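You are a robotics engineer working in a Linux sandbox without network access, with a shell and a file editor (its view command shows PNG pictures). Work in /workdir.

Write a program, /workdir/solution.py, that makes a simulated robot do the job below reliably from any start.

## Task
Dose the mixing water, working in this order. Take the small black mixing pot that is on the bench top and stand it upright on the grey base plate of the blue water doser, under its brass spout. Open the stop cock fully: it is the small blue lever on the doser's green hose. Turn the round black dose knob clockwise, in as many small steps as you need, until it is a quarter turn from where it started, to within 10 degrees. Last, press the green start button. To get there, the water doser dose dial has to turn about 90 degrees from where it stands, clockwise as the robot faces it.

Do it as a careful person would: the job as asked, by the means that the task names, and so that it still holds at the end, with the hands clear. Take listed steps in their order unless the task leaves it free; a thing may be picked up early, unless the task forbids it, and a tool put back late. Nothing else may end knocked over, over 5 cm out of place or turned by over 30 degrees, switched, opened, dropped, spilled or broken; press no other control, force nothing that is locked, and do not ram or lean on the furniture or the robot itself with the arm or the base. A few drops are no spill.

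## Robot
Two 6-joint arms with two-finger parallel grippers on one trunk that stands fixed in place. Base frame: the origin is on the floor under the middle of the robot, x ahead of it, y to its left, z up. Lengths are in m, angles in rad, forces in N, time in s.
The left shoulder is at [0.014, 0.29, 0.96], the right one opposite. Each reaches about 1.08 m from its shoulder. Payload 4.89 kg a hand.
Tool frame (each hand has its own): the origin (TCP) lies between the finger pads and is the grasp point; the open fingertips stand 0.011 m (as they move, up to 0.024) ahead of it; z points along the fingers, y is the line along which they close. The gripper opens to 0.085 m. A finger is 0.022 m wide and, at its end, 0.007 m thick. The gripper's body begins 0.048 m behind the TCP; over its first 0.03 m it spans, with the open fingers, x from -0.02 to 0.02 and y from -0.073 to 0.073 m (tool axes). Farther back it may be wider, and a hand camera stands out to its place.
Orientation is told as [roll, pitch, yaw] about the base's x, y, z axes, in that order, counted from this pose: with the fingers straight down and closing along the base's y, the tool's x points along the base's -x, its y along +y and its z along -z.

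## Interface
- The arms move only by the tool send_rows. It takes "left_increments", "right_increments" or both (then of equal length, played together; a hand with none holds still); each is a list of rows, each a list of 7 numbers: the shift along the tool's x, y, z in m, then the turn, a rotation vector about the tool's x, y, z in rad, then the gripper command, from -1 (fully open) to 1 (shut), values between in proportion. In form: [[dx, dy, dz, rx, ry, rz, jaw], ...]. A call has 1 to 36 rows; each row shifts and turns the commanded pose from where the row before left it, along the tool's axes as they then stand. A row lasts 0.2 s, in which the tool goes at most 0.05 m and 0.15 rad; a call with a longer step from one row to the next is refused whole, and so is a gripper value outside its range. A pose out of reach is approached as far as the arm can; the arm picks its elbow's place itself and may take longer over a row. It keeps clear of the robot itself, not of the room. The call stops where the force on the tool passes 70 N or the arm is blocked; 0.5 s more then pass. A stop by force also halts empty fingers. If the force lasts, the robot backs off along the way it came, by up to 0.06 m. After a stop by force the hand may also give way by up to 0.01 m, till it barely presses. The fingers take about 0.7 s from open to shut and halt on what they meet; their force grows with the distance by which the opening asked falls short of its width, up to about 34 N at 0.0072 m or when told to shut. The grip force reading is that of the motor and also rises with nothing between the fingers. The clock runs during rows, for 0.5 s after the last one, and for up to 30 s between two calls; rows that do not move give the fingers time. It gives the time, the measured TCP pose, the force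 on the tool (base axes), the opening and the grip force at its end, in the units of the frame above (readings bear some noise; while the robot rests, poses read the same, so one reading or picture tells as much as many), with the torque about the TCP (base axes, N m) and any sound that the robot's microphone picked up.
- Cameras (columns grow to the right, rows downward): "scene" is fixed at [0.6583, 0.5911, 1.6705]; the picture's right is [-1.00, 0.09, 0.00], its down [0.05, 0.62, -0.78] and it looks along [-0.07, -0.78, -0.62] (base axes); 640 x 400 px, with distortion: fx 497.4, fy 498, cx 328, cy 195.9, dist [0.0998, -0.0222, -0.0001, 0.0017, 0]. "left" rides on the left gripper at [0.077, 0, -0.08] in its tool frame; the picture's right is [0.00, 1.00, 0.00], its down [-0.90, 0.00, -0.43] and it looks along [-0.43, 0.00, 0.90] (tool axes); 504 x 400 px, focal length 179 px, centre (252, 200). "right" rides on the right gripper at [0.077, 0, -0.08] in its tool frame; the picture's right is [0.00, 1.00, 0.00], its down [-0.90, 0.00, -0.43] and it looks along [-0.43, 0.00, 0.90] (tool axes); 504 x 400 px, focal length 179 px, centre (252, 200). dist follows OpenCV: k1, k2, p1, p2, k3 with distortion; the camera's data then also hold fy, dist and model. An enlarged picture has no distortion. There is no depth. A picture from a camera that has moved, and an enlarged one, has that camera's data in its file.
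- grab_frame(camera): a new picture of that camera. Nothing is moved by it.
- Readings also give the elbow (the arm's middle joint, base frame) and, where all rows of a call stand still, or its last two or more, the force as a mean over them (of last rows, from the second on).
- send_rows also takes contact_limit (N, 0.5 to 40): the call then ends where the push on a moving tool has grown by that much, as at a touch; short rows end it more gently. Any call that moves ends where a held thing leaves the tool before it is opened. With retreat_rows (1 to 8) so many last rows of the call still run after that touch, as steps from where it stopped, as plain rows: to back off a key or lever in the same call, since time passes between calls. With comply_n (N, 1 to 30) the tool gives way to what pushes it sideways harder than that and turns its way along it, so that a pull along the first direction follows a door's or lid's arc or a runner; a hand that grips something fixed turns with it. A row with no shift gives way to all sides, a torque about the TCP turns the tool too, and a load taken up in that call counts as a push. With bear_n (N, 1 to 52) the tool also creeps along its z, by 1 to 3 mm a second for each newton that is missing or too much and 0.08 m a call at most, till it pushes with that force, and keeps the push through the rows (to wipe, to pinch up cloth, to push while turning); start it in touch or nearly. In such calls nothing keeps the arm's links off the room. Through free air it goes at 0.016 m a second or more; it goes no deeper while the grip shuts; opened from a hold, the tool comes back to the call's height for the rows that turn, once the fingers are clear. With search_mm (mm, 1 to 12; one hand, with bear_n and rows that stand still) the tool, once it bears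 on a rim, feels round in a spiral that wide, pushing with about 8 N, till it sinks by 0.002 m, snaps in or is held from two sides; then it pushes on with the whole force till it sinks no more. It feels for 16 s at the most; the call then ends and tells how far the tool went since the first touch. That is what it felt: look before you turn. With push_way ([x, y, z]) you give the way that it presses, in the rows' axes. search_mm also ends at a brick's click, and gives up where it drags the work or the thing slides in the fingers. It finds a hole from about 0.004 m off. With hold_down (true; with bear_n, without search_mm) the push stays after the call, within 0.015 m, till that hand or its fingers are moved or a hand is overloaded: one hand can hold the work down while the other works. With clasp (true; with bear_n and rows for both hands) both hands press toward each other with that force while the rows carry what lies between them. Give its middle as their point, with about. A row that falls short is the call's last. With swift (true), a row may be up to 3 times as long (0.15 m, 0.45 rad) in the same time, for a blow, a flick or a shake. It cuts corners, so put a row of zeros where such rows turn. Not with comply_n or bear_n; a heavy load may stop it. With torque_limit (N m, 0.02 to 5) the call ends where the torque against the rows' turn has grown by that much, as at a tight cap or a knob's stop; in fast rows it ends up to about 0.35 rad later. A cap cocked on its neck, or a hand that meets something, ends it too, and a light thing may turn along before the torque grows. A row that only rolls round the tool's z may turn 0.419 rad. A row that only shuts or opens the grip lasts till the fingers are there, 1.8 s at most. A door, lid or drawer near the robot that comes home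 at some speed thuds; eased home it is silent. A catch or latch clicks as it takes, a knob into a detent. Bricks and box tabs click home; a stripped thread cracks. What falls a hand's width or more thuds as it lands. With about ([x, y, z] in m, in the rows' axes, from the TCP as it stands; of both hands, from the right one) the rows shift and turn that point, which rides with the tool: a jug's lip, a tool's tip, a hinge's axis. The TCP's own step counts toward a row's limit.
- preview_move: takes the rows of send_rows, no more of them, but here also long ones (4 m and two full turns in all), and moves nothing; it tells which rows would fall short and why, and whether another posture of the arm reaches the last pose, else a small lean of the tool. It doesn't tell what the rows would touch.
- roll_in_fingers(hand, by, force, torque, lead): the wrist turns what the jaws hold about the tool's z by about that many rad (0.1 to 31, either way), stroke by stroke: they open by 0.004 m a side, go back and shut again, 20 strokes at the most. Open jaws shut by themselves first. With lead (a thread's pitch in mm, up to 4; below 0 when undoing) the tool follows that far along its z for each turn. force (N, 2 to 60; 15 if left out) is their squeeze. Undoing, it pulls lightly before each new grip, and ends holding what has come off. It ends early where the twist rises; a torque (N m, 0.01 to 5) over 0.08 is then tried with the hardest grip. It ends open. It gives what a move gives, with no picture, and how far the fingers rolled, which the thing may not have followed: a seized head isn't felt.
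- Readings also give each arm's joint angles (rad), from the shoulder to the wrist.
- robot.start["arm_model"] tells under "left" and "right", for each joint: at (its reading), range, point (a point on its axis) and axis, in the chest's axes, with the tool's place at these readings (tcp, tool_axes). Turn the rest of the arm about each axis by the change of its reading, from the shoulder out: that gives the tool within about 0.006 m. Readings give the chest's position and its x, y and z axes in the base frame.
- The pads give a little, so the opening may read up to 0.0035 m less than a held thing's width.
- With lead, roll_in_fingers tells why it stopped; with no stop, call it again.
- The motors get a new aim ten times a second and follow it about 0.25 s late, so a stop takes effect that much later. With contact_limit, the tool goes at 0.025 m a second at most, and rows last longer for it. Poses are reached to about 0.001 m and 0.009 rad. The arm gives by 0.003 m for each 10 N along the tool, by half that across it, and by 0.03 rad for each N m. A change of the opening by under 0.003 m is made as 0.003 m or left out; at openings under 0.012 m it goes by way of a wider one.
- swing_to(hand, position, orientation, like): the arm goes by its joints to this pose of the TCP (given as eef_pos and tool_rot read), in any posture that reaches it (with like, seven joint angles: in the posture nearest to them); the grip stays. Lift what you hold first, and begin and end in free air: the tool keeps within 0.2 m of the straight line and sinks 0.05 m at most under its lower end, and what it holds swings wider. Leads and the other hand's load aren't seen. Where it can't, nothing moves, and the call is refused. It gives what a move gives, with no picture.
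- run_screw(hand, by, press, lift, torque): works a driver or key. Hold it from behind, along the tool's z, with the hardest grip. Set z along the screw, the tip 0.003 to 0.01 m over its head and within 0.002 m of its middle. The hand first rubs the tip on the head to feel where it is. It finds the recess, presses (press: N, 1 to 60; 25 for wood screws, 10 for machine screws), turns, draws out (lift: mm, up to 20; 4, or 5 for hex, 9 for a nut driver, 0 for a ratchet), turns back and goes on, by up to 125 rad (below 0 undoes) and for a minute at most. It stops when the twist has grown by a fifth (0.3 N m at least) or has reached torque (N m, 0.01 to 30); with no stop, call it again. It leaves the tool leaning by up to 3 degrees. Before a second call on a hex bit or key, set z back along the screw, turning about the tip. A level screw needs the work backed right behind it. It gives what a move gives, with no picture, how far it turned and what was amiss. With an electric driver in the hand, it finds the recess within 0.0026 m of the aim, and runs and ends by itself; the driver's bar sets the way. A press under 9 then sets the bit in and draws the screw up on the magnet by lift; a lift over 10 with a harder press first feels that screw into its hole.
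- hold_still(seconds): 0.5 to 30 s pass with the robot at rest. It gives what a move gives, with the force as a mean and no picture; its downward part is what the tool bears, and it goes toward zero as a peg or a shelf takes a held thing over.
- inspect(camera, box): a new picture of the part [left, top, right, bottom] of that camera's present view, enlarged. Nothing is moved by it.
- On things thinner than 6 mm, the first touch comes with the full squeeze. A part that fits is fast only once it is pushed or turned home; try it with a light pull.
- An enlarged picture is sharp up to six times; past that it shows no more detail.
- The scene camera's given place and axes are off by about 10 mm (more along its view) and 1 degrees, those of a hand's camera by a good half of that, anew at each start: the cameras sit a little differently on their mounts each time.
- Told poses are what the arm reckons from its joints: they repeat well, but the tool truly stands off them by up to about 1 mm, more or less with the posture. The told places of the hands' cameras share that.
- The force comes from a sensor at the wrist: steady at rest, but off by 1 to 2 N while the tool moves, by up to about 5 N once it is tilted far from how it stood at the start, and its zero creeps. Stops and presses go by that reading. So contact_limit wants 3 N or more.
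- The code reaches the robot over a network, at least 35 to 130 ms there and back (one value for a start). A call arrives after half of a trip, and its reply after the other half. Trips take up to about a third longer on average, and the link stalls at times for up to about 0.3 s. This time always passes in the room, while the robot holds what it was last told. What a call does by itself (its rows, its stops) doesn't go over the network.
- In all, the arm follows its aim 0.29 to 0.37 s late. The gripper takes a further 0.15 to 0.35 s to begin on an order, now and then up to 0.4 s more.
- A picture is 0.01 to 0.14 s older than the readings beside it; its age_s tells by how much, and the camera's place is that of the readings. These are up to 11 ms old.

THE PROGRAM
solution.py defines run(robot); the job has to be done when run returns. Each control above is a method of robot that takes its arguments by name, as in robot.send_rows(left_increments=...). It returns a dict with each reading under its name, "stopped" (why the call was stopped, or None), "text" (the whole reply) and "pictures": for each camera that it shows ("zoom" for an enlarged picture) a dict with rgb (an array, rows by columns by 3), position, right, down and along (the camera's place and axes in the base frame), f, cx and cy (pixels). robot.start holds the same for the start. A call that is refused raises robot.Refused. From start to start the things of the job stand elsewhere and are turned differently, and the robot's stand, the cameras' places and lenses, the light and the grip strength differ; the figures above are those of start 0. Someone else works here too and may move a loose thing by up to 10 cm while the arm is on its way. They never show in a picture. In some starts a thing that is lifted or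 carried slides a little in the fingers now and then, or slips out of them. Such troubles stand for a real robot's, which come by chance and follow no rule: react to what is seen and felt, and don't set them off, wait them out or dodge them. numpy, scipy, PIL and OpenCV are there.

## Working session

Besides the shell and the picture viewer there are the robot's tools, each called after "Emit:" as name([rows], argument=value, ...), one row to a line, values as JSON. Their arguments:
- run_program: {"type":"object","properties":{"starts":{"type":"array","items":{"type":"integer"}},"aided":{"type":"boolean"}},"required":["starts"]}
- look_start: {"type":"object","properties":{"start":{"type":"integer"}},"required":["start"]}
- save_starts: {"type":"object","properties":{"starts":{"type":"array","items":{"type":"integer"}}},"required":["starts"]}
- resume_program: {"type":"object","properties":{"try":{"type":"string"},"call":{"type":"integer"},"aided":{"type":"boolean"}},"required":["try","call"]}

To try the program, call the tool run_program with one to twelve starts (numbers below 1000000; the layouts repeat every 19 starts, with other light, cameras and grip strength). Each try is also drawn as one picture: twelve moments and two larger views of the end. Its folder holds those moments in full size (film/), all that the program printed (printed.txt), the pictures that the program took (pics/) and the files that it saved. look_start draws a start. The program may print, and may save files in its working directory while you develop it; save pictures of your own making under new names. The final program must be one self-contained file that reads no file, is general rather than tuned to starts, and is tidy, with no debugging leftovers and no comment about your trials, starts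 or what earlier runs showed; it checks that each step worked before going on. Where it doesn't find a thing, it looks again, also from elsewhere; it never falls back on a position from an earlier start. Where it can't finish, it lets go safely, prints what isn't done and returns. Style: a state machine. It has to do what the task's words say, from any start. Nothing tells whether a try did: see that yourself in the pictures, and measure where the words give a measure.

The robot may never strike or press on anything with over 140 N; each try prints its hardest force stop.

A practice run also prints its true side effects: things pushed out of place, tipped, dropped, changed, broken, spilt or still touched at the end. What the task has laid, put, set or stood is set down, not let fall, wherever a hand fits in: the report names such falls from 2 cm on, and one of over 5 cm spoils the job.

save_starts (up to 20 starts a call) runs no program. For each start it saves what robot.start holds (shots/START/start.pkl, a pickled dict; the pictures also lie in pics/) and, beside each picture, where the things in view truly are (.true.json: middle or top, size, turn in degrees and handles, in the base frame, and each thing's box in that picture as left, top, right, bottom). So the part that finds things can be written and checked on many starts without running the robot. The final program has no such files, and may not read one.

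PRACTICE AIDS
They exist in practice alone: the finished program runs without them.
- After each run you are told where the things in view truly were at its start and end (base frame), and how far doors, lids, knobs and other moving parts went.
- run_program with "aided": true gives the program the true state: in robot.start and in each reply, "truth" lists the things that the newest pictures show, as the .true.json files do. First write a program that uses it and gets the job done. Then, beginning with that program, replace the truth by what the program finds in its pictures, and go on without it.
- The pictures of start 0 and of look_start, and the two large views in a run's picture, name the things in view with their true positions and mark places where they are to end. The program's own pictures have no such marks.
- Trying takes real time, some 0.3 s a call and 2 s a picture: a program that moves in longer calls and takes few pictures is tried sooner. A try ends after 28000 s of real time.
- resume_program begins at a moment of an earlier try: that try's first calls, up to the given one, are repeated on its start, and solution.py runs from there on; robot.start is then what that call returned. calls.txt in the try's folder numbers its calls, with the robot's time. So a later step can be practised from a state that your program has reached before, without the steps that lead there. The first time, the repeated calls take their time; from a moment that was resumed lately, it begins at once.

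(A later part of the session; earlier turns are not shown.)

View /workdir/dev/m.png

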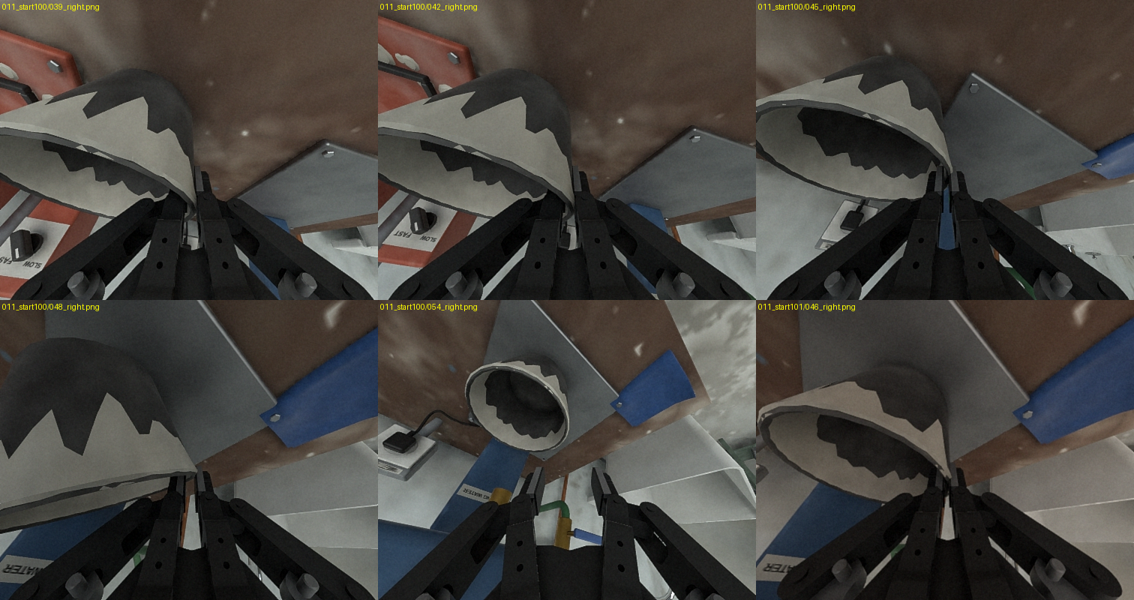

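```bash
cd /workdir; wc -l dev/main.py solution.py; sed -n 1,420p dev/main.py
```

```text
  1138 dev/main.py
  1138 solution.py
  2276 total
"""Dose the mixing water: pot under the spout, stop cock open, dose knob a quarter turn, start.

A hand camera finds the doser's panel; several views of it give the doser's pose and the
camera's true mount. The controls are taken from the doser's dimensions, the pot is found in
pictures. Each move is chosen from candidates by its clearance, and each step is checked in a
picture before the state machine goes on.

Poses are 4 x 4 matrices, lengths are in m and angles in degrees. The doser's frame has its
origin on the base plate under the spout, x into the panel, y to the left and z up. Angles of
knob and lever count clockwise from straight up, as the robot faces them.
"""
from collections import Counter, namedtuple
from itertools import product

import cv2
import numpy as np
from scipy.ndimage import map_coordinates
from scipy.optimize import least_squares
from scipy.sparse.csgraph import dijkstra
from scipy.spatial.transform import Rotation

# ---------------------------------------------------------------- dimensions

# The doser, in its own frame. Labels are (y from, y to, z from, z to) on the panel.
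PANEL_X = -0.0306
PANEL_CENTRE = np.array([PANEL_X, 0.0, 0.328])
DIAL_LABEL = (0.0294, 0.1066, 0.2894, 0.3666)
DISPLAY = (-0.0952, -0.005, 0.347, 0.379)
START_BUTTON = np.array([-0.043, -0.025, 0.298])
STOP_BUTTON = np.array([-0.043, -0.080, 0.298])
KNOB_TOP = np.array([-0.0585, 0.068, 0.328])
LEVER_HUB = np.array([0.046, 0.170, 0.218])
LEVER_OPEN = -180.0
BENCH_Z = -0.012

# What the arms keep clear of: (lower corner, upper corner) in the doser's frame.
FIXTURES = {
    "bench": ((-0.25, -3.0, -0.9), (0.42, 0.25, BENCH_Z)),
    "base plate": ((-0.11, -0.13, BENCH_Z), (0.20, 0.13, 0.004)),
    "wall": ((0.41, -3.0, -0.9), (0.60, 3.0, 2.0)),
    "shelf": ((0.12, -3.0, 0.62), (0.42, 0.30, 1.2)),
    "sink": ((-0.30, 0.42, -0.9), (0.42, 1.30, 0.10)),
    "housing": ((-0.03, -0.116, 0.258), (0.19, 0.116, 0.415)),
    "column": ((0.14, -0.05, 0.0), (0.20, 0.05, 0.258)),
    "spout": ((-0.011, -0.011, 0.208), (0.011, 0.011, 0.258)),
    "buttons": ((-0.045, -0.093, 0.285), (-0.03, -0.012, 0.311)),
    "knob": ((-0.059, 0.046, 0.306), (-0.03, 0.090, 0.350)),
    "lever": ((0.042, 0.160, 0.143), (0.050, 0.245, 0.228)),
    "valve": ((0.059, 0.155, 0.13), (0.090, 0.185, 0.35)),
    "hose": ((0.11, 0.15, 0.11), (0.42, 0.50, 0.28)),
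    "cord": ((0.18, -0.22, BENCH_Z), (0.28, -0.05, 0.02)),
    "plug": ((0.22, -0.22, BENCH_Z), (0.26, -0.18, 0.135)),
    "socket": ((0.245, -0.248, BENCH_Z), (0.42, -0.15, 0.175)),
    "mixer foot": ((-0.125, -0.675, BENCH_Z), (0.25, -0.424, 0.02)),
    "mixer dial": ((0.065, -0.50, 0.0), (0.21, -0.432, 0.195)),
    "mixer switch": ((0.065, -0.675, 0.0), (0.25, -0.50, 0.22)),
    "mixer paddle": ((-0.04, -0.59, 0.16), (0.04, -0.51, 0.37)),
    "mixer head": ((-0.055, -0.60, 0.365), (0.22, -0.50, 0.63)),
    "mixer handle": ((-0.115, -0.595, 0.40), (-0.05, -0.505, 0.425)),
    "vessels": ((-0.08, -1.40, BENCH_Z), (0.42, -0.72, 0.25)),
}
# The robot's own trunk and mast, in the base frame.
TRUNK = (((-0.15, -0.56, 0.0), (0.18, 0.56, 0.81)), ((-0.15, -0.08, 0.81), (0.06, 0.08, 1.7)))

# The pot. Its frame has its origin in the middle of its foot.
POT_HEIGHT = 0.111
POT_RADIUS = 0.075
POT_FLARE = 7.5
RIM_OUTER, RIM_INNER = 0.0738, 0.069
CARRY_HEIGHT = 0.015

# The hand, in the tool frame.
OPEN, EMPTY = 0.085, 0.002
FINGERTIP = 0.024
CAMERA = np.array([0.077, 0.0, -0.08])
SIGHT = np.array([-0.15, 0.0, 0.989])  # a line of sight that passes well clear of the fingers

# Clearances of a move, and what counts as done.
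LEAST_MARGIN, AMPLE_MARGIN = 0.004, 0.035
POT_TOLERANCE = 0.015
LEVER_TOLERANCE = 4.0
KNOB_TURN, KNOB_TOLERANCE = 90.0, 4.0


class Setback(Exception):
    """A step did not go as planned."""


# ---------------------------------------------------------------- poses

def shift(x, y, z):
    pose = np.eye(4)
    pose[:3, 3] = x, y, z
    return pose


def turn(axes, angles):
    pose = np.eye(4)
    pose[:3, :3] = Rotation.from_euler(axes, angles, degrees=True).as_matrix()
    return pose


def attitude(heading, tilt, roll=0.0):
    """The tool, from pointing down, raised by tilt toward heading and rolled about itself."""
    return turn("ZYZ", (heading, 180.0 - tilt, roll))


def carried(pose, points):
    return np.asarray(points) @ pose[:3, :3].T + pose[:3, 3]


def backed(pose, distance):
    return pose @ shift(0, 0, -distance)


def unit(vectors):
    return vectors / (np.linalg.norm(vectors, axis=-1, keepdims=True) + 1e-12)


def difference(a, b):
    """Shift and rotation vector (rad) that lead from poses a to poses b, in the axes of a."""
    step = np.linalg.inv(a) @ b
    spin = Rotation.from_matrix(step[..., :3, :3].reshape(-1, 3, 3)).as_rotvec()
    return step[..., :3, 3], spin.reshape(step.shape[:-2] + (3,))


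def displaced(pose, offset, spin):
    step = np.zeros(offset.shape[:-1] + (4, 4))
    step[..., :3, :3] = Rotation.from_rotvec(spin.reshape(-1, 3)).as_matrix().reshape(
        spin.shape + (3,))
    step[..., :3, 3] = offset
    step[..., 3, 3] = 1.0
    return pose @ step


def blend(a, b, share):
    offset, spin = difference(a, b)
    return displaced(a, offset * share, spin * share)


def sweep(keys, step, swing):
    """Straight paths through key poses (..., keys, 4, 4), in steps of at most step and swing."""
    keys = np.asarray(keys)
    path = [keys[..., :1, :, :]]
    for i in range(keys.shape[-3] - 1):
        start = keys[..., i:i + 1, :, :]
        offset, spin = difference(start, keys[..., i + 1:i + 2, :, :])
        count = int(max(np.linalg.norm(offset, axis=-1).max() / step,
                        np.degrees(np.linalg.norm(spin, axis=-1).max()) / swing)) + 1
        shares = np.arange(1, count + 1)[:, None] / count
        path.append(displaced(start, offset * shares, spin * shares))
    return np.concatenate(path, axis=-3)


def box_distance(points, lower, upper):
    gaps = np.maximum(np.maximum(lower - points, points - upper), 0)
    return np.sqrt(np.einsum("...i,...i", gaps, gaps))


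# A way to do something: key poses of the tool, and how far it is from the preferred way.
Plan = namedtuple("Plan", "keys rank")


def plans_from(make_keys, *choices):
    """A plan for each combination of the choices, which are listed best first."""
    return [Plan(make_keys(*(value for _, value in picks)), sum(rank for rank, _ in picks))
            for picks in product(*(enumerate(choice) for choice in choices))]


def viewpoints(target, distances, headings, tilts, rolls=(0,)):
    def keys(distance, heading, tilt, roll):
        return [shift(*target) @ attitude(heading, tilt, roll)
                @ shift(*-(CAMERA + distance * SIGHT))]
    return plans_from(keys, distances, headings, tilts, rolls)


def around(middle, step, count):
    """middle, then its neighbours on both sides, nearest first."""
    return [middle] + [middle + sign * step * i for i in range(1, count + 1) for sign in (1, -1)]


# ---------------------------------------------------------------- pictures

class View:
    """A picture and its camera; mount corrects the camera's told place."""

    def __init__(self, picture, mount):
        self.rgb = cv2.GaussianBlur(picture["rgb"].astype(np.float32), (0, 0), 0.7)
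        self.told = shift(*picture["position"])
        self.told[:3, :3] = np.transpose([picture[axis] for axis in ("right", "down", "along")])
        self.focal, self.centre = picture["f"], np.array([picture["cx"], picture["cy"]])
        self.set_mount(mount)

    def set_mount(self, mount):
        self.pose = displaced(self.told, mount[:3], mount[3:])

    def project(self, points):
        local = (points - self.pose[:3, 3]) @ self.pose[:3, :3]
        return self.centre + self.focal * local[..., :2] / np.maximum(local[..., 2:], 1e-3)

    def ray(self, pixel):
        return unit(self.pose[:3, :3] @ np.append((pixel - self.centre) / self.focal, 1.0))

    def scale(self, point):
        """Pixels to a metre at that point."""
        return self.focal / ((point - self.pose[:3, 3]) @ self.pose[:3, 2])

    def hide(self, middles, radii):
        """Blank out what lies behind these balls."""
        for middle, radius in zip(middles, radii):
            cv2.circle(self.rgb, self.project(middle).astype(int).tolist(),
                       int(radius * self.scale(middle)), (np.nan,) * 3, -1)

    def brightness(self):
        return np.log(self.rgb.mean(axis=2) + 10.0)

    def excess(self, colour, over):
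        """By what share of the light one colour channel outweighs another."""
        first, second = (self.rgb[..., "rgb".index(name)] for name in (colour, over))
        return (first - second) / (self.rgb.sum(axis=2) + 20.0)


def sample(image, pixels):
    """The image at these pixels; NaN outside it."""
    places = np.nan_to_num(pixels, nan=-1.0) - 0.5
    return map_coordinates(image, [places[..., 1], places[..., 0]], order=1, cval=np.nan)


# Model points on an edge, with the pixels where the edge was seen and its normals there.
Edges = namedtuple("Edges", "view points pixels normals")


def find_edges(view, image, pose, outline, reach, least_rise):
    """Look across an outline (points, tangents, way to the bright side) for the steepest rise."""
    points, tangents, bright = outline
    at, ahead, aside = (view.project(carried(pose, points + 0.001 * way))
                        for way in (0, tangents, bright))
    normals = unit(ahead - at)[:, ::-1] * (1, -1)
    normals *= np.sign(np.sum(normals * (aside - at), axis=1, keepdims=True))
    reach = max(reach * view.scale(carried(pose, points.mean(axis=0))), 2.0)
    steps = np.arange(-reach - 1.5, reach + 1.6, 0.25)
    profiles = sample(image, at[:, None] + steps[:, None] * normals[:, None])
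    rises = np.nan_to_num(np.gradient(profiles, axis=1)).clip(min=0)
    windows = rises[:, 6:-6].argmax(axis=1)[:, None] + np.arange(13)
    weights = np.take_along_axis(rises, windows, axis=1)
    offsets = (weights * steps[windows]).sum(axis=1) / (weights.sum(axis=1) + 1e-9)
    good = (weights.sum(axis=1) > least_rise) & np.isfinite(profiles).all(axis=1)
    return Edges(view, points[good], (at + offsets[:, None] * normals)[good], normals[good])


def edge_errors(edges, pose):
    misses = edges.view.project(carried(pose, edges.points)) - edges.pixels
    return np.sum(misses * edges.normals, axis=1)


def fit(errors, guess, loss="cauchy"):
    return guess + least_squares(lambda change: errors(guess + change), np.zeros(len(guess)),
                                 loss=loss, f_scale=0.7, x_scale=1e-3).x


def level_pose(values):
    """The pose of an upright thing from x, y, z and its heading in rad."""
    return shift(*values[:3]) @ turn("z", np.degrees(values[3]))


def label_outline():
    """The borders of dial label and display, which are pale on the blue panel."""
    points, tangents, inward = [], [], []
    for y0, y1, z0, z1 in (DIAL_LABEL, DISPLAY):
        corners = np.array([(PANEL_X, y, z) for y, z in ((y0, z0), (y1, z0), (y1, z1), (y0, z1))])
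        for a, b in zip(corners, np.roll(corners, -1, axis=0)):
            for share in np.linspace(0.12, 0.88, 8):
                points.append(a + share * (b - a))
                tangents.append(unit(b - a))
                inward.append(np.cross((1, 0, 0), unit(b - a)))
    return np.array(points), np.array(tangents), np.array(inward)


def round_spots(mask):
    """Middles and widths of the compact blobs in a mask."""
    _, _, stats, middles = cv2.connectedComponentsWithStats(mask.astype(np.uint8))
    return [(middle + 0.5, max(width, height))
            for (_, _, width, height, area), middle in zip(stats[1:], middles[1:])
            if area >= 8 and area > 0.3 * max(width, height) ** 2]


def poses_from_buttons(view, green, red):
    """For each heading, where the doser stands if its buttons are seen at these pixels."""
    rays = view.ray(green), view.ray(red)
    across = np.vstack([np.eye(3) - np.outer(ray, ray) for ray in rays])
    solver = np.linalg.pinv(across)
    for heading in np.arctan2(rays[0][1], rays[0][0]) + np.radians(np.arange(-70, 71, 2)):
        facing = level_pose((0, 0, 0, heading))
        wanted = np.concatenate([
            across[3 * i:3 * i + 3] @ (view.pose[:3, 3] - carried(facing, button + (0.002, 0, 0)))
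            for i, button in enumerate((START_BUTTON, STOP_BUTTON))])
        place = solver @ wanted
        if np.linalg.norm(across @ place - wanted) < 0.003:
            yield np.append(place, heading)


def spot_panel(view):
    """The doser's x, y, z and heading with the label edges that show it, or None."""
    outline = points, _, inward = label_outline()
    blue = view.excess("b", "r")
    greens = round_spots((view.excess("g", "b") > 0.03) & (view.excess("g", "r") > 0.07))
    reds = round_spots(view.excess("r", "g") > 0.22)
    best, best_score = None, 0.08
    for (green, green_width), (red, red_width) in product(greens, reds):
        if not (0.5 < green_width / red_width < 2.0
                and 1.0 < np.linalg.norm(green - red) / green_width < 4.0):
            continue
        for values in poses_from_buttons(view, green, red):
            outside, inside = (sample(blue, view.project(carried(level_pose(values), spots)))
                               for spots in (points - 0.004 * inward, points + 0.003 * inward))
            score = np.nan_to_num(outside - inside).clip(max=0.2).mean()
            if score > best_score:
                best, best_score = values, score
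    if best is None:
        return None
    pale = np.log(view.rgb[..., 0] + 10.0)
    for reach in (0.004, 0.002):
        edges = find_edges(view, pale, level_pose(best), outline, reach, 0.2)
        if len(edges.points) < 0.7 * len(points):
            return None
        best = fit(lambda values: edge_errors(edges, level_pose(values)), best)
    if np.median(np.abs(edge_errors(edges, level_pose(best)))) > 1.0:
        return None
    return best, edges


def outward(azimuths):
    return np.stack([np.cos(azimuths), np.sin(azimuths), 0 * azimuths], axis=-1)


def facing(eyes, out):
    """How squarely eyes in the pot's frame see the outside of its wall; below 0, the inside."""
    sight = unit(eyes[..., None, :] - RIM_OUTER * out - (0, 0, POT_HEIGHT))
    return np.sum(sight * (out - (0, 0, np.radians(POT_FLARE))), axis=-1, keepdims=True)


def rim_points(eyes, count):
    """Points on the upper edge of the pale crust, on the side of the wall that is seen."""
    out = outward(np.linspace(0, 2 * np.pi, count, endpoint=False))
    seen = facing(eyes, out)
    radii = np.select([seen > 0.12, seen < -0.12], [RIM_OUTER, RIM_INNER], np.nan)
    return radii * out + (0, 0, POT_HEIGHT)


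def quantile(values, share, least):
    """Along each row, that quantile of the finite values; NaN with fewer than least of them."""
    count = np.isfinite(values).sum(axis=1)
    picked = np.sort(values, axis=1)[np.arange(len(values)), (share * count).astype(int)]
    return np.where(count >= least, picked, np.nan)


def pot_likeness(view, doser, feet):
    """How much a pot at each foot would look like the black one with its pale, crusted rim."""
    eyes = carried(np.linalg.inv(doser), view.pose[:3, 3]) - feet
    near = outward(np.arctan2(eyes[:, 1:2], eyes[:, :1]) + np.radians(np.linspace(-40, 40, 5)))
    wall = np.where(facing(eyes, near) > 0.3, near, np.nan)
    crust, mouth, wall = (view.project(carried(doser, feet[:, None] + points)) for points in (
        rim_points(eyes, 24) - (0, 0, 0.007), 0.035 * near + (0, 0, POT_HEIGHT),
        np.hstack([0.063 * wall + (0, 0, 0.04), 0.06 * wall + (0, 0, 0.016)])))
    brightness, blue = view.brightness(), view.excess("b", "r")
    pale = quantile(sample(brightness, crust), 0.2, 16)
    black = np.maximum(quantile(sample(brightness, mouth), 0.7, 4),
                       np.nan_to_num(quantile(sample(brightness, wall), 0.7, 4)))
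    tint = np.abs(quantile(sample(blue, np.hstack([mouth, wall])), 0.5, 4)
                  - quantile(sample(blue, crust), 0.5, 16))
    return np.nan_to_num(pale - black - 8.0 * (tint - 0.1).clip(min=0))


def fit_rim(view, light, doser, foot):
    """Fit a pot near that foot to the picture: how many rim points agree, and its pose."""
    def pose(values):
        lean = turn("xy", np.degrees(values[3:]))
        return shift(*values[:3]) @ shift(0, 0, POT_HEIGHT) @ lean @ shift(0, 0, -POT_HEIGHT)

    found = guess = np.append(foot, (0.0, 0.0))
    for reach in (0.01, 0.006, 0.004):
        points = rim_points(carried(np.linalg.inv(doser @ pose(found)), view.pose[:3, 3]), 60)
        points = points[np.isfinite(points).all(axis=1)]
        outline = points, unit(np.cross((0, 0, 1), points)), np.array([0, 0, -1.0])
        edges = find_edges(view, light, doser @ pose(found), outline, reach, 0.12)
        if len(edges.points) < 20:
            return 0, None
        found = fit(lambda values: np.append(edge_errors(edges, doser @ pose(values)),
                                             (values - guess)[2:] / (0.01, 0.05, 0.05)), found)
    slack = max(1.0, 0.0013 * view.scale(carried(doser, found[:3] + (0, 0, POT_HEIGHT))))
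    agreeing = np.sum(np.abs(edge_errors(edges, doser @ pose(found))) < slack)
    upright = abs(found[2] - guess[2]) < 0.014 and np.hypot(*found[3:]) < np.radians(15)
    return (agreeing if upright and agreeing > 0.8 * len(edges.points) else 0), pose(found)


def trace_pot(view, doser, foot):
    """The pot's pose in the doser's frame, if its rim is seen close to that place, or None."""
    light = view.rgb.mean(axis=2) / np.nanmedian(view.rgb)
    nudges = [np.zeros(3), *0.018 * outward(np.radians(np.arange(0, 360, 60)))]
    agreeing, pot = max((fit_rim(view, light, doser, foot + nudge) for nudge in nudges),
                        key=lambda result: result[0])
    note('trace', agreeing, 0, 0)  # DEV
    return pot if agreeing >= 28 else None


def spot_pot(view, doser):
    """The pot's pose in the doser's frame, sought all over the bench, or None."""
    x, y = np.meshgrid(np.arange(-0.25, 0.36, 0.005), np.arange(-0.9, 0.25, 0.005))
    on_plate = (np.abs(y) < 0.15) & (x > -0.13)
    feet = np.stack([x, y, np.where(on_plate, 0.0, BENCH_Z)], axis=-1).reshape(-1, 3)
    for box in FIXTURES.values():
        feet = feet[box_distance(feet + (0, 0, 0.08), *np.array(box)) > 0.04]
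    likeness = pot_likeness(view, doser, feet)
    for _ in range(3):
        foot = feet[likeness.argmax()]
        pot = trace_pot(view, doser, foot) if likeness.max() > 0.35 else None
        if pot is not None:
            return pot
        likeness[np.linalg.norm(feet - foot, axis=1) < 0.02] = 0
    return None
```

```bash
cd /workdir; sed -n 420,800p dev/main.py
```

```text
    return None


def stripe_angle(view, image, hub, angles, radii, width, least_contrast):
    """The angle at which a bright stripe points away from hub, in its y-z plane, or None."""
    def contrast(angle, offset):
        across, along = np.meshgrid(np.linspace(-width, width, 16) + offset,
                                    np.linspace(*radii, 12), indexing="ij")
        spots = np.stack([0 * along, across, along], axis=-1)
        levels = sample(image, view.project(carried(hub @ turn("x", angle), spots))).mean(axis=1)
        return np.nan_to_num(levels[4:12].mean() - (levels[:4].mean() + levels[12:].mean()) / 2)

    offsets = np.linspace(-0.5, 0.5, 11) * width
    rough, _ = max(product(angles, offsets[1::2]), key=lambda pick: contrast(*pick))
    best = max(product(rough + np.arange(-8, 8.1, 0.5), offsets), key=lambda pick: contrast(*pick))
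    return best[0] if contrast(*best) > least_contrast else None


def display_face(view, doser):
    """The display, seen square on."""
    y0, y1, z0, z1 = DISPLAY
    y, z = np.meshgrid(np.arange(y1, y0, -0.0005), np.arange(z1, z0, -0.0005))
    spots = carried(doser, np.stack([np.full(y.shape, PANEL_X), y, z], axis=-1))
    return np.nan_to_num(sample(view.rgb[..., 1], view.project(spots)))


def same_reading(a, b):
    """Whether two faces of the display, laid on each other, agree in every stroke."""
    a = a[6:-6, 6:-6]
    x, y = cv2.minMaxLoc(cv2.matchTemplate(b, a, cv2.TM_CCOEFF_NORMED))[3]
    b = b[y:y + a.shape[0], x:x + a.shape[1]]
    a, b = ((face - face.mean()) / (face.std() + 1e-6) for face in (a, b))
    note('reading gap', np.abs(cv2.blur(a - b, (7, 7))).max())  # DEV
    return np.abs(cv2.blur(a - b, (7, 7))).max() < 1.1


# ---------------------------------------------------------------- the arms

def segment_distance(points, a, b):
    a, line = a[..., None, :], (b - a)[..., None, :]
    share = np.sum((points - a) * line, axis=-1) / np.sum(line * line, axis=-1)
    return np.linalg.norm(points - a - share.clip(0, 1)[..., None] * line, axis=-1)


def pot_distance(points, pot):
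    local = carried(np.linalg.inv(pot), points)
    out = np.hypot(local[..., 0], local[..., 1]) - POT_RADIUS
    return np.hypot(out.clip(min=0), (local[..., 2] - POT_HEIGHT).clip(min=0))


FINGER_BALLS = 6


def hand_balls(opening):
    """Balls (x, y, z, radius) that fill the hand; the first FINGER_BALLS are the fingers."""
    half = opening / 2
    pairs = [(half + 0.003, 0.013, 0.012), (half + 0.004, -0.004, 0.013),
             (half + 0.014, -0.025, 0.018), (0.035 + half / 2, -0.048, 0.019),
             (0.048, -0.068, 0.021)]
    return np.array([(0, sign * y, z, radius) for y, z, radius in pairs for sign in (1, -1)]
                    + [(0, 0, -0.068, 0.024), (0, 0, -0.11, 0.04), (0, 0, -0.135, 0.04),
                       (-0.038, 0, -0.08, 0.025), (-0.038, 0, -0.105, 0.025),
                       (0.081, 0, -0.097, 0.024), (0.052, 0, -0.115, 0.014)])


class Arm:
    """One arm: its readings, its shape at a pose of the tool, and its plain moves."""

    def __init__(self, robot, name):
        self.robot, self.name = robot, name
        self.side = 1 if name == "right" else -1
        self.readings = robot.start
        self.command = self.pose()
        self.opening = OPEN
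        self.mount = np.zeros(6)
        self.surveyed = False
        self.rest = shift(0.32, -0.47 * self.side, 1.36) @ attitude(0, 0)

        model = {key: np.array(robot.start["arm_model"][name][key])
                 for key in ("point", "axis", "tcp")}
        base, shoulder, _, elbow, wrist, knuckle, flange = model["point"]
        hub = knuckle + model["axis"][5] * np.dot(flange - knuckle, model["axis"][5])
        self.base = base + robot.start["chest position"]
        self.forearm = np.linalg.norm(wrist - elbow)
        self.shoulder_offset = np.linalg.norm(shoulder - base)
        self.upper_arm = np.linalg.norm(np.cross(elbow - shoulder, model["axis"][1]))
        self.wrist_offset = abs(np.dot(knuckle - base, model["axis"][1]))
        self.knuckle_length = np.linalg.norm(hub - knuckle)
        self.hand_length = np.linalg.norm(model["tcp"] - hub)

    def reading(self, what):
        return self.readings[f"{self.name}_{what}"]

    def pose(self):
        return (shift(*self.reading("eef_pos")) @ turn("xyz", np.degrees(self.reading("tool_rot")))
                @ attitude(0, 0))

    def links(self, poses):
        """The links as capsules (end, end, radius), and how far the joints are from trouble."""
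        tool, up = poses[..., :3, 2], np.array([0.0, 0.0, 1.0])
        hub = poses[..., :3, 3] - self.hand_length * tool
        x, y = hub[..., 0] - self.base[0], hub[..., 1] - self.base[1]
        bearing = np.arctan2(y, x) + self.side * np.arccos(
            (self.wrist_offset / np.hypot(x, y)).clip(max=1))
        inward = np.stack([np.cos(bearing), np.sin(bearing), 0 * bearing], axis=-1)
        bend = self.side * np.cross(tool, inward)
        knuckle = hub - self.knuckle_length * unit(bend)
        wrist = knuckle - self.wrist_offset * inward
        span = np.linalg.norm(wrist - self.base, axis=-1, keepdims=True)
        along = (span ** 2 + self.upper_arm ** 2 - self.forearm ** 2) / (2 * span)
        rise = np.sqrt((self.upper_arm ** 2 - along ** 2).clip(min=0))
        line = (wrist - self.base) / span
        elbow = self.base + along * line + rise * self.side * np.cross(line, inward)
        outer = self.shoulder_offset * inward
        capsules = [(self.base - 0.15 * up + 0 * hub, self.base + 0 * hub, 0.065),
                    (self.base + outer, elbow + outer, 0.055), (elbow, wrist, 0.042),
                    (elbow, elbow + outer, 0.06), (wrist - 0.02 * inward, knuckle, 0.042),
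                    (knuckle - 0.015 * unit(bend), hub, 0.042),
                    (hub - 0.02 * tool, hub + 0.1 * tool, 0.042)]
        ease = np.min([self.upper_arm + self.forearm - 0.005 - span[..., 0],
                       span[..., 0] - 0.2,
                       np.hypot(x, y) - self.wrist_offset - 0.04,
                       0.15 * (np.linalg.norm(bend, axis=-1) - 0.3),
                       0.1 * (0.85 - np.sum(unit(bend) * poses[..., :3, 0], axis=-1))], axis=0)
        return capsules, ease

    def follow(self, keys, step=0.03, swing=7.0, **limits):
        """Go through the key poses; tells whether the last one was reached without a stop."""
        path = sweep([self.command, *keys], step, swing)
        rows = np.hstack([*difference(path[:-1], path[1:]),
                          np.full((len(path) - 1, 1), 1 - 2 * self.opening / OPEN)])
        for part in np.array_split(rows, -(-len(rows) // 36)):
            self.readings = self.robot.send_rows(**{f"{self.name}_increments": part.tolist()},
                                                 **limits)
            if self.readings["stopped"]:
                self.command = self.pose()
                return False
        self.command = path[-1]
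        return True

    def settle(self):
        """In free air the readings tell where the commanded pose has drifted to."""
        self.readings = self.robot.hold_still(seconds=0.5)
        gap = np.linalg.norm(difference(self.command, self.pose())[0])
        self.command = blend(self.command, self.pose(), 1.0 if gap > 0.002 else 0.5)

    def grip(self, opening):
        """Drive the fingers to an opening; gives the one they reached."""
        if opening != self.opening:
            self.opening = opening
            self.follow([self.command])
        return self.reading("opening")

    def look(self, target=None, radius=None):
        """A picture from the hand, enlarged to a radius round the target if one is given."""
        if target is None:
            view = View(self.robot.grab_frame(camera=self.name)["pictures"][self.name], self.mount)
            fingers = hand_balls(self.opening)[:FINGER_BALLS + 2]
            view.hide(carried(self.pose(), fingers[:, :3]), fingers[:, 3])
            return view
        wide = self.robot.start["pictures"][self.name]
        camera = self.pose() @ shift(*CAMERA) @ turn("YZ", (-25.5, 90))
        x, y, depth = carried(np.linalg.inv(camera), target)
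        middle = np.array([wide["cx"], wide["cy"]]) + wide["f"] * np.array([x, y]) / depth
        half = wide["f"] * radius / depth
        size = wide["rgb"].shape[1::-1]
        box = np.concatenate([(middle - half).clip(0, size), (middle + half).clip(0, size)])
        reply = self.robot.inspect(camera=self.name, box=[int(edge) for edge in box])
        return View(reply["pictures"]["zoom"], self.mount)


class Planner:
    """Tells how much room an arm has along its paths."""

    def __init__(self):
        self.doser = None
        self.pot = None
        self.random = np.random.default_rng(0)

    def margins(self, arm, keys, opening, other, other_pose, touching=()):
        """The least clearance along each path; the fingers may meet what touching names."""
        poses = sweep(keys, 0.025, 10.0)
        capsules, margin = arm.links(poses)
        balls = hand_balls(opening)
        hand = np.einsum("...ij,bj->...bi", poses[..., :3, :3], balls[:, :3])
        hand += poses[..., None, :3, 3]
        points, radii = [hand], [balls[:, 3]]
        for (a, b, radius), count in zip(capsules[1:], (7, 9, 3, 4, 3, 4)):
            points.append(np.linspace(a, b, count, axis=-2))
            radii.append(np.full(count, radius))
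        points, radii = np.concatenate(points, axis=-2), np.concatenate(radii)

        for a, b, radius in capsules[:3]:
            margin = np.minimum(margin, (segment_distance(hand, a, b) - balls[:, 3] - radius).min(-1))
        gaps = np.min([box_distance(points, *np.array(box)) for box in TRUNK], axis=0)
        for a, b, radius in other.links(other_pose)[0] + [
                (other_pose[:3, 3], backed(other_pose, 0.12)[:3, 3], 0.1)]:
            gaps = np.minimum(gaps, segment_distance(points, a, b) - radius - 0.02)
        if self.doser is not None:
            points = carried(np.linalg.inv(self.doser), points)
            for name, distance in self.distances(points):
                if name in touching:
                    distance[..., :FINGER_BALLS] = np.inf
                gaps = np.minimum(gaps, distance)
        return np.minimum(margin, (gaps - radii).min(axis=-1)).min(axis=-1)

    def distances(self, points):
        for name, box in FIXTURES.items():
            yield name, box_distance(points, *np.array(box))
        if self.pot is None:
            yield "pot", box_distance(points, *np.array(FIXTURES["bench"])) - POT_HEIGHT
        else:
            yield "pot", pot_distance(points, self.pot)

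    def route(self, arm, goal, other):
        """Key poses that lead the arm to the goal, straight or by detours; None if none do."""
        def rate(keys):
            return self.margins(arm, keys, arm.opening, other, other.command)

        start = arm.command
        enough = min(AMPLE_MARGIN, rate([[start], [goal]]).min()) - 0.005
        if rate([[start, goal]])[0] >= max(enough, LEAST_MARGIN / 2):
            return [goal]
        vias = np.array([backed(start, 0.08), backed(goal, 0.08)] + [
            shift(*self.random.uniform((-0.25, -0.25, -0.05), (0.25, 0.25, 0.25)))
            @ blend(start, goal, self.random.uniform()) @ turn("xyz", self.random.normal(0, 15, 3))
            for _ in range(200)])
        nodes = np.array([start, goal, *vias[rate(vias[:, None]) >= enough][:26]])
        pairs = np.transpose(np.triu_indices(len(nodes), 1))
        margins = rate(nodes[pairs])
        offset, spin = difference(nodes[pairs[:, 0]], nodes[pairs[:, 1]])
        costs = np.full((len(nodes), len(nodes)), np.inf)
        costs[tuple(pairs.T)] = np.where(
            margins < min(enough, LEAST_MARGIN), np.inf,
            0.1 + np.linalg.norm(offset, axis=1) + 0.15 * np.linalg.norm(spin, axis=1)
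            + 40 * (enough - margins).clip(min=0))
        lengths, onward = dijkstra(costs, directed=False, indices=1, return_predecessors=True)
        if not np.isfinite(lengths[0]):
            return None
        way = [onward[0]]
        while way[-1] != 1:
            way.append(onward[way[-1]])
        note('detour', len(way), lengths[0], enough)  # DEV
        return list(nodes[way])


def carry_waypoint(pot):
    """The place by way of which the pot gets to the spout past the things on the bench."""
    start = np.append(pot[:2, 3], CARRY_HEIGHT)
    goal = np.array([0.0, 0.0, CARRY_HEIGHT])
    x, y = np.meshgrid(np.arange(-0.3, 0.2, 0.02), np.arange(-0.7, 0.4, 0.02))
    vias = np.stack([x.ravel(), y.ravel(), np.full(x.size, CARRY_HEIGHT)], axis=1)
    vias = np.vstack([(start + goal) / 2, vias])
    lead = 0.04 * unit(vias - start)
    paths = np.concatenate([np.linspace(start + lead, vias, 20), np.linspace(vias, goal, 20)])
    room = np.full(len(vias), 0.02)
    for lower, upper in np.array(list(FIXTURES.values())):
        if upper[2] > CARRY_HEIGHT and lower[2] < CARRY_HEIGHT + POT_HEIGHT:
            gaps = box_distance(paths[..., :2], lower[:2], upper[:2]) - POT_RADIUS
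            room = np.minimum(room, gaps.min(axis=0))
    lengths = np.linalg.norm(vias - start, axis=1) + np.linalg.norm(vias - goal, axis=1)
    return vias[np.argmax((room - 0.1 * lengths).round(5))]


def rim_grip(side, tilt):
    """The tool in the pot's frame, pinching its left (1) or right (-1) wall below the rim."""
    pads = shift(0, side * 0.067, POT_HEIGHT - 0.022) @ turn("x", -side * POT_FLARE)
    return backed(pads @ attitude(0, tilt), 0.006)


# ---------------------------------------------------------------- the job

class Job:
    """The state machine. A state returns the next one; after a Setback it is taken up again."""

    STEPS = ("stand the pot under the spout", "open the stop cock", "turn the dose knob",
             "press the start button")
    POT_OPENING, KNOB_OPENING = 0.045, 0.03
    POT_STANDOFF = 0.12

    def __init__(self, robot):
        self.robot = robot
        self.arms = {name: Arm(robot, name) for name in ("right", "left")}
        self.arm = self.arms["right"]
        self.planner = Planner()
        self.doser_values = None
        self.sightings = []
        self.pot_keys = None
        self.knob_start = None
        self.idle_display = None
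        self.way_out = []
        self.holding = False
        self.done = set()
        self.visits = Counter()

    def run(self):
        state = self.find_doser
        while state is not None:
            self.visits[state] += 1
            if self.visits[state] > 12:
                break
            try:
                state = state()
            except (Setback, self.robot.Refused) as setback:
                print(f"{state.__name__}: {setback}")
                self.let_go()
                if state in (self.grasp_pot, self.carry_pot):
                    state = self.find_pot
        self.finish()

    # ------------------------------------------------------------ moving and looking

    @property
    def doser(self):
        return self.planner.doser

    def other(self, arm):
        return self.arms["left" if arm.name == "right" else "right"]

    def travel(self, arm, goal):
        route = self.planner.route(arm, goal, self.other(arm))
        if route is None:
            raise Setback(f"no free way for the {arm.name} arm")
        for pose in route:
            if not arm.follow([pose]):
                raise Setback(f"the {arm.name} arm was stopped: {arm.readings['stopped']}")
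        arm.settle()
        if np.linalg.norm((arm.pose() - goal)[:3, 3]) > 0.015:
            raise Setback(f"the {arm.name} arm fell short")

    def park(self, arm):
        if np.linalg.norm((arm.command - arm.rest)[:3, 3]) > 0.02:
            self.travel(arm, arm.rest)

    def choose(self, plans, opening, touching=(), arms=None):
        """The arm and the key poses (base frame) of the plan that leaves most room."""
        keys = self.doser @ np.array([plan.keys for plan in plans])
        ranks = np.array([plan.rank for plan in plans])
        best = None
        for arm in arms or (self.arm, self.other(self.arm)):
            other = self.other(arm)
            margins = self.planner.margins(arm, keys, opening, other, other.rest, touching)
            scores = np.where(margins < LEAST_MARGIN, -np.inf, np.minimum(margins, AMPLE_MARGIN)
                              - 0.0006 * ranks + (0.008 if arm is self.arm else 0))
            if np.isfinite(scores.max()) and (best is None or scores.max() > best[0]):
                best = scores.max(), arm, keys[scores.argmax()]
                note('choose', arm.name, 'margin', margins[scores.argmax()], 'best', margins.max(), 'rank', ranks[scores.argmax()])  # DEV
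        if best is None:
            raise Setback("no arm has room for it")
        return best[1:]

    def take(self, arm):
        """Make this the working arm; its camera is surveyed on the panel before its first use."""
        self.park(self.other(arm))
        self.arm = arm
        if self.doser is not None and not arm.surveyed:
            self.survey_panel(arm)

    def look_from(self, plans, target=None, radius=None, arms=None):
        """A picture from the best of these viewpoints, by the working arm where it can."""
        try:
            arm, keys = self.choose(plans, OPEN, arms=[self.arm])
        except Setback:
            arm, keys = self.choose(plans, OPEN, arms=arms)
            self.take(arm)
        self.travel(arm, keys[0])
        return arm.look(None if target is None else carried(self.doser, target), radius)

    def withdraw(self):
        """Back out of the work by the way that was noted on going in."""
        way_out, self.way_out = self.way_out, []
        if way_out and not self.arm.follow(way_out, step=0.015):
            raise Setback("the way back is blocked")
        self.arm.settle()

    def let_go(self):
        """Set down what the hand holds, open it and draw it back."""
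        arm = self.arm
        if self.holding and arm.reading("opening") > EMPTY:
            arm.follow([shift(0, 0, -0.06) @ arm.command], step=0.002, contact_limit=4)
        if self.way_out:
```

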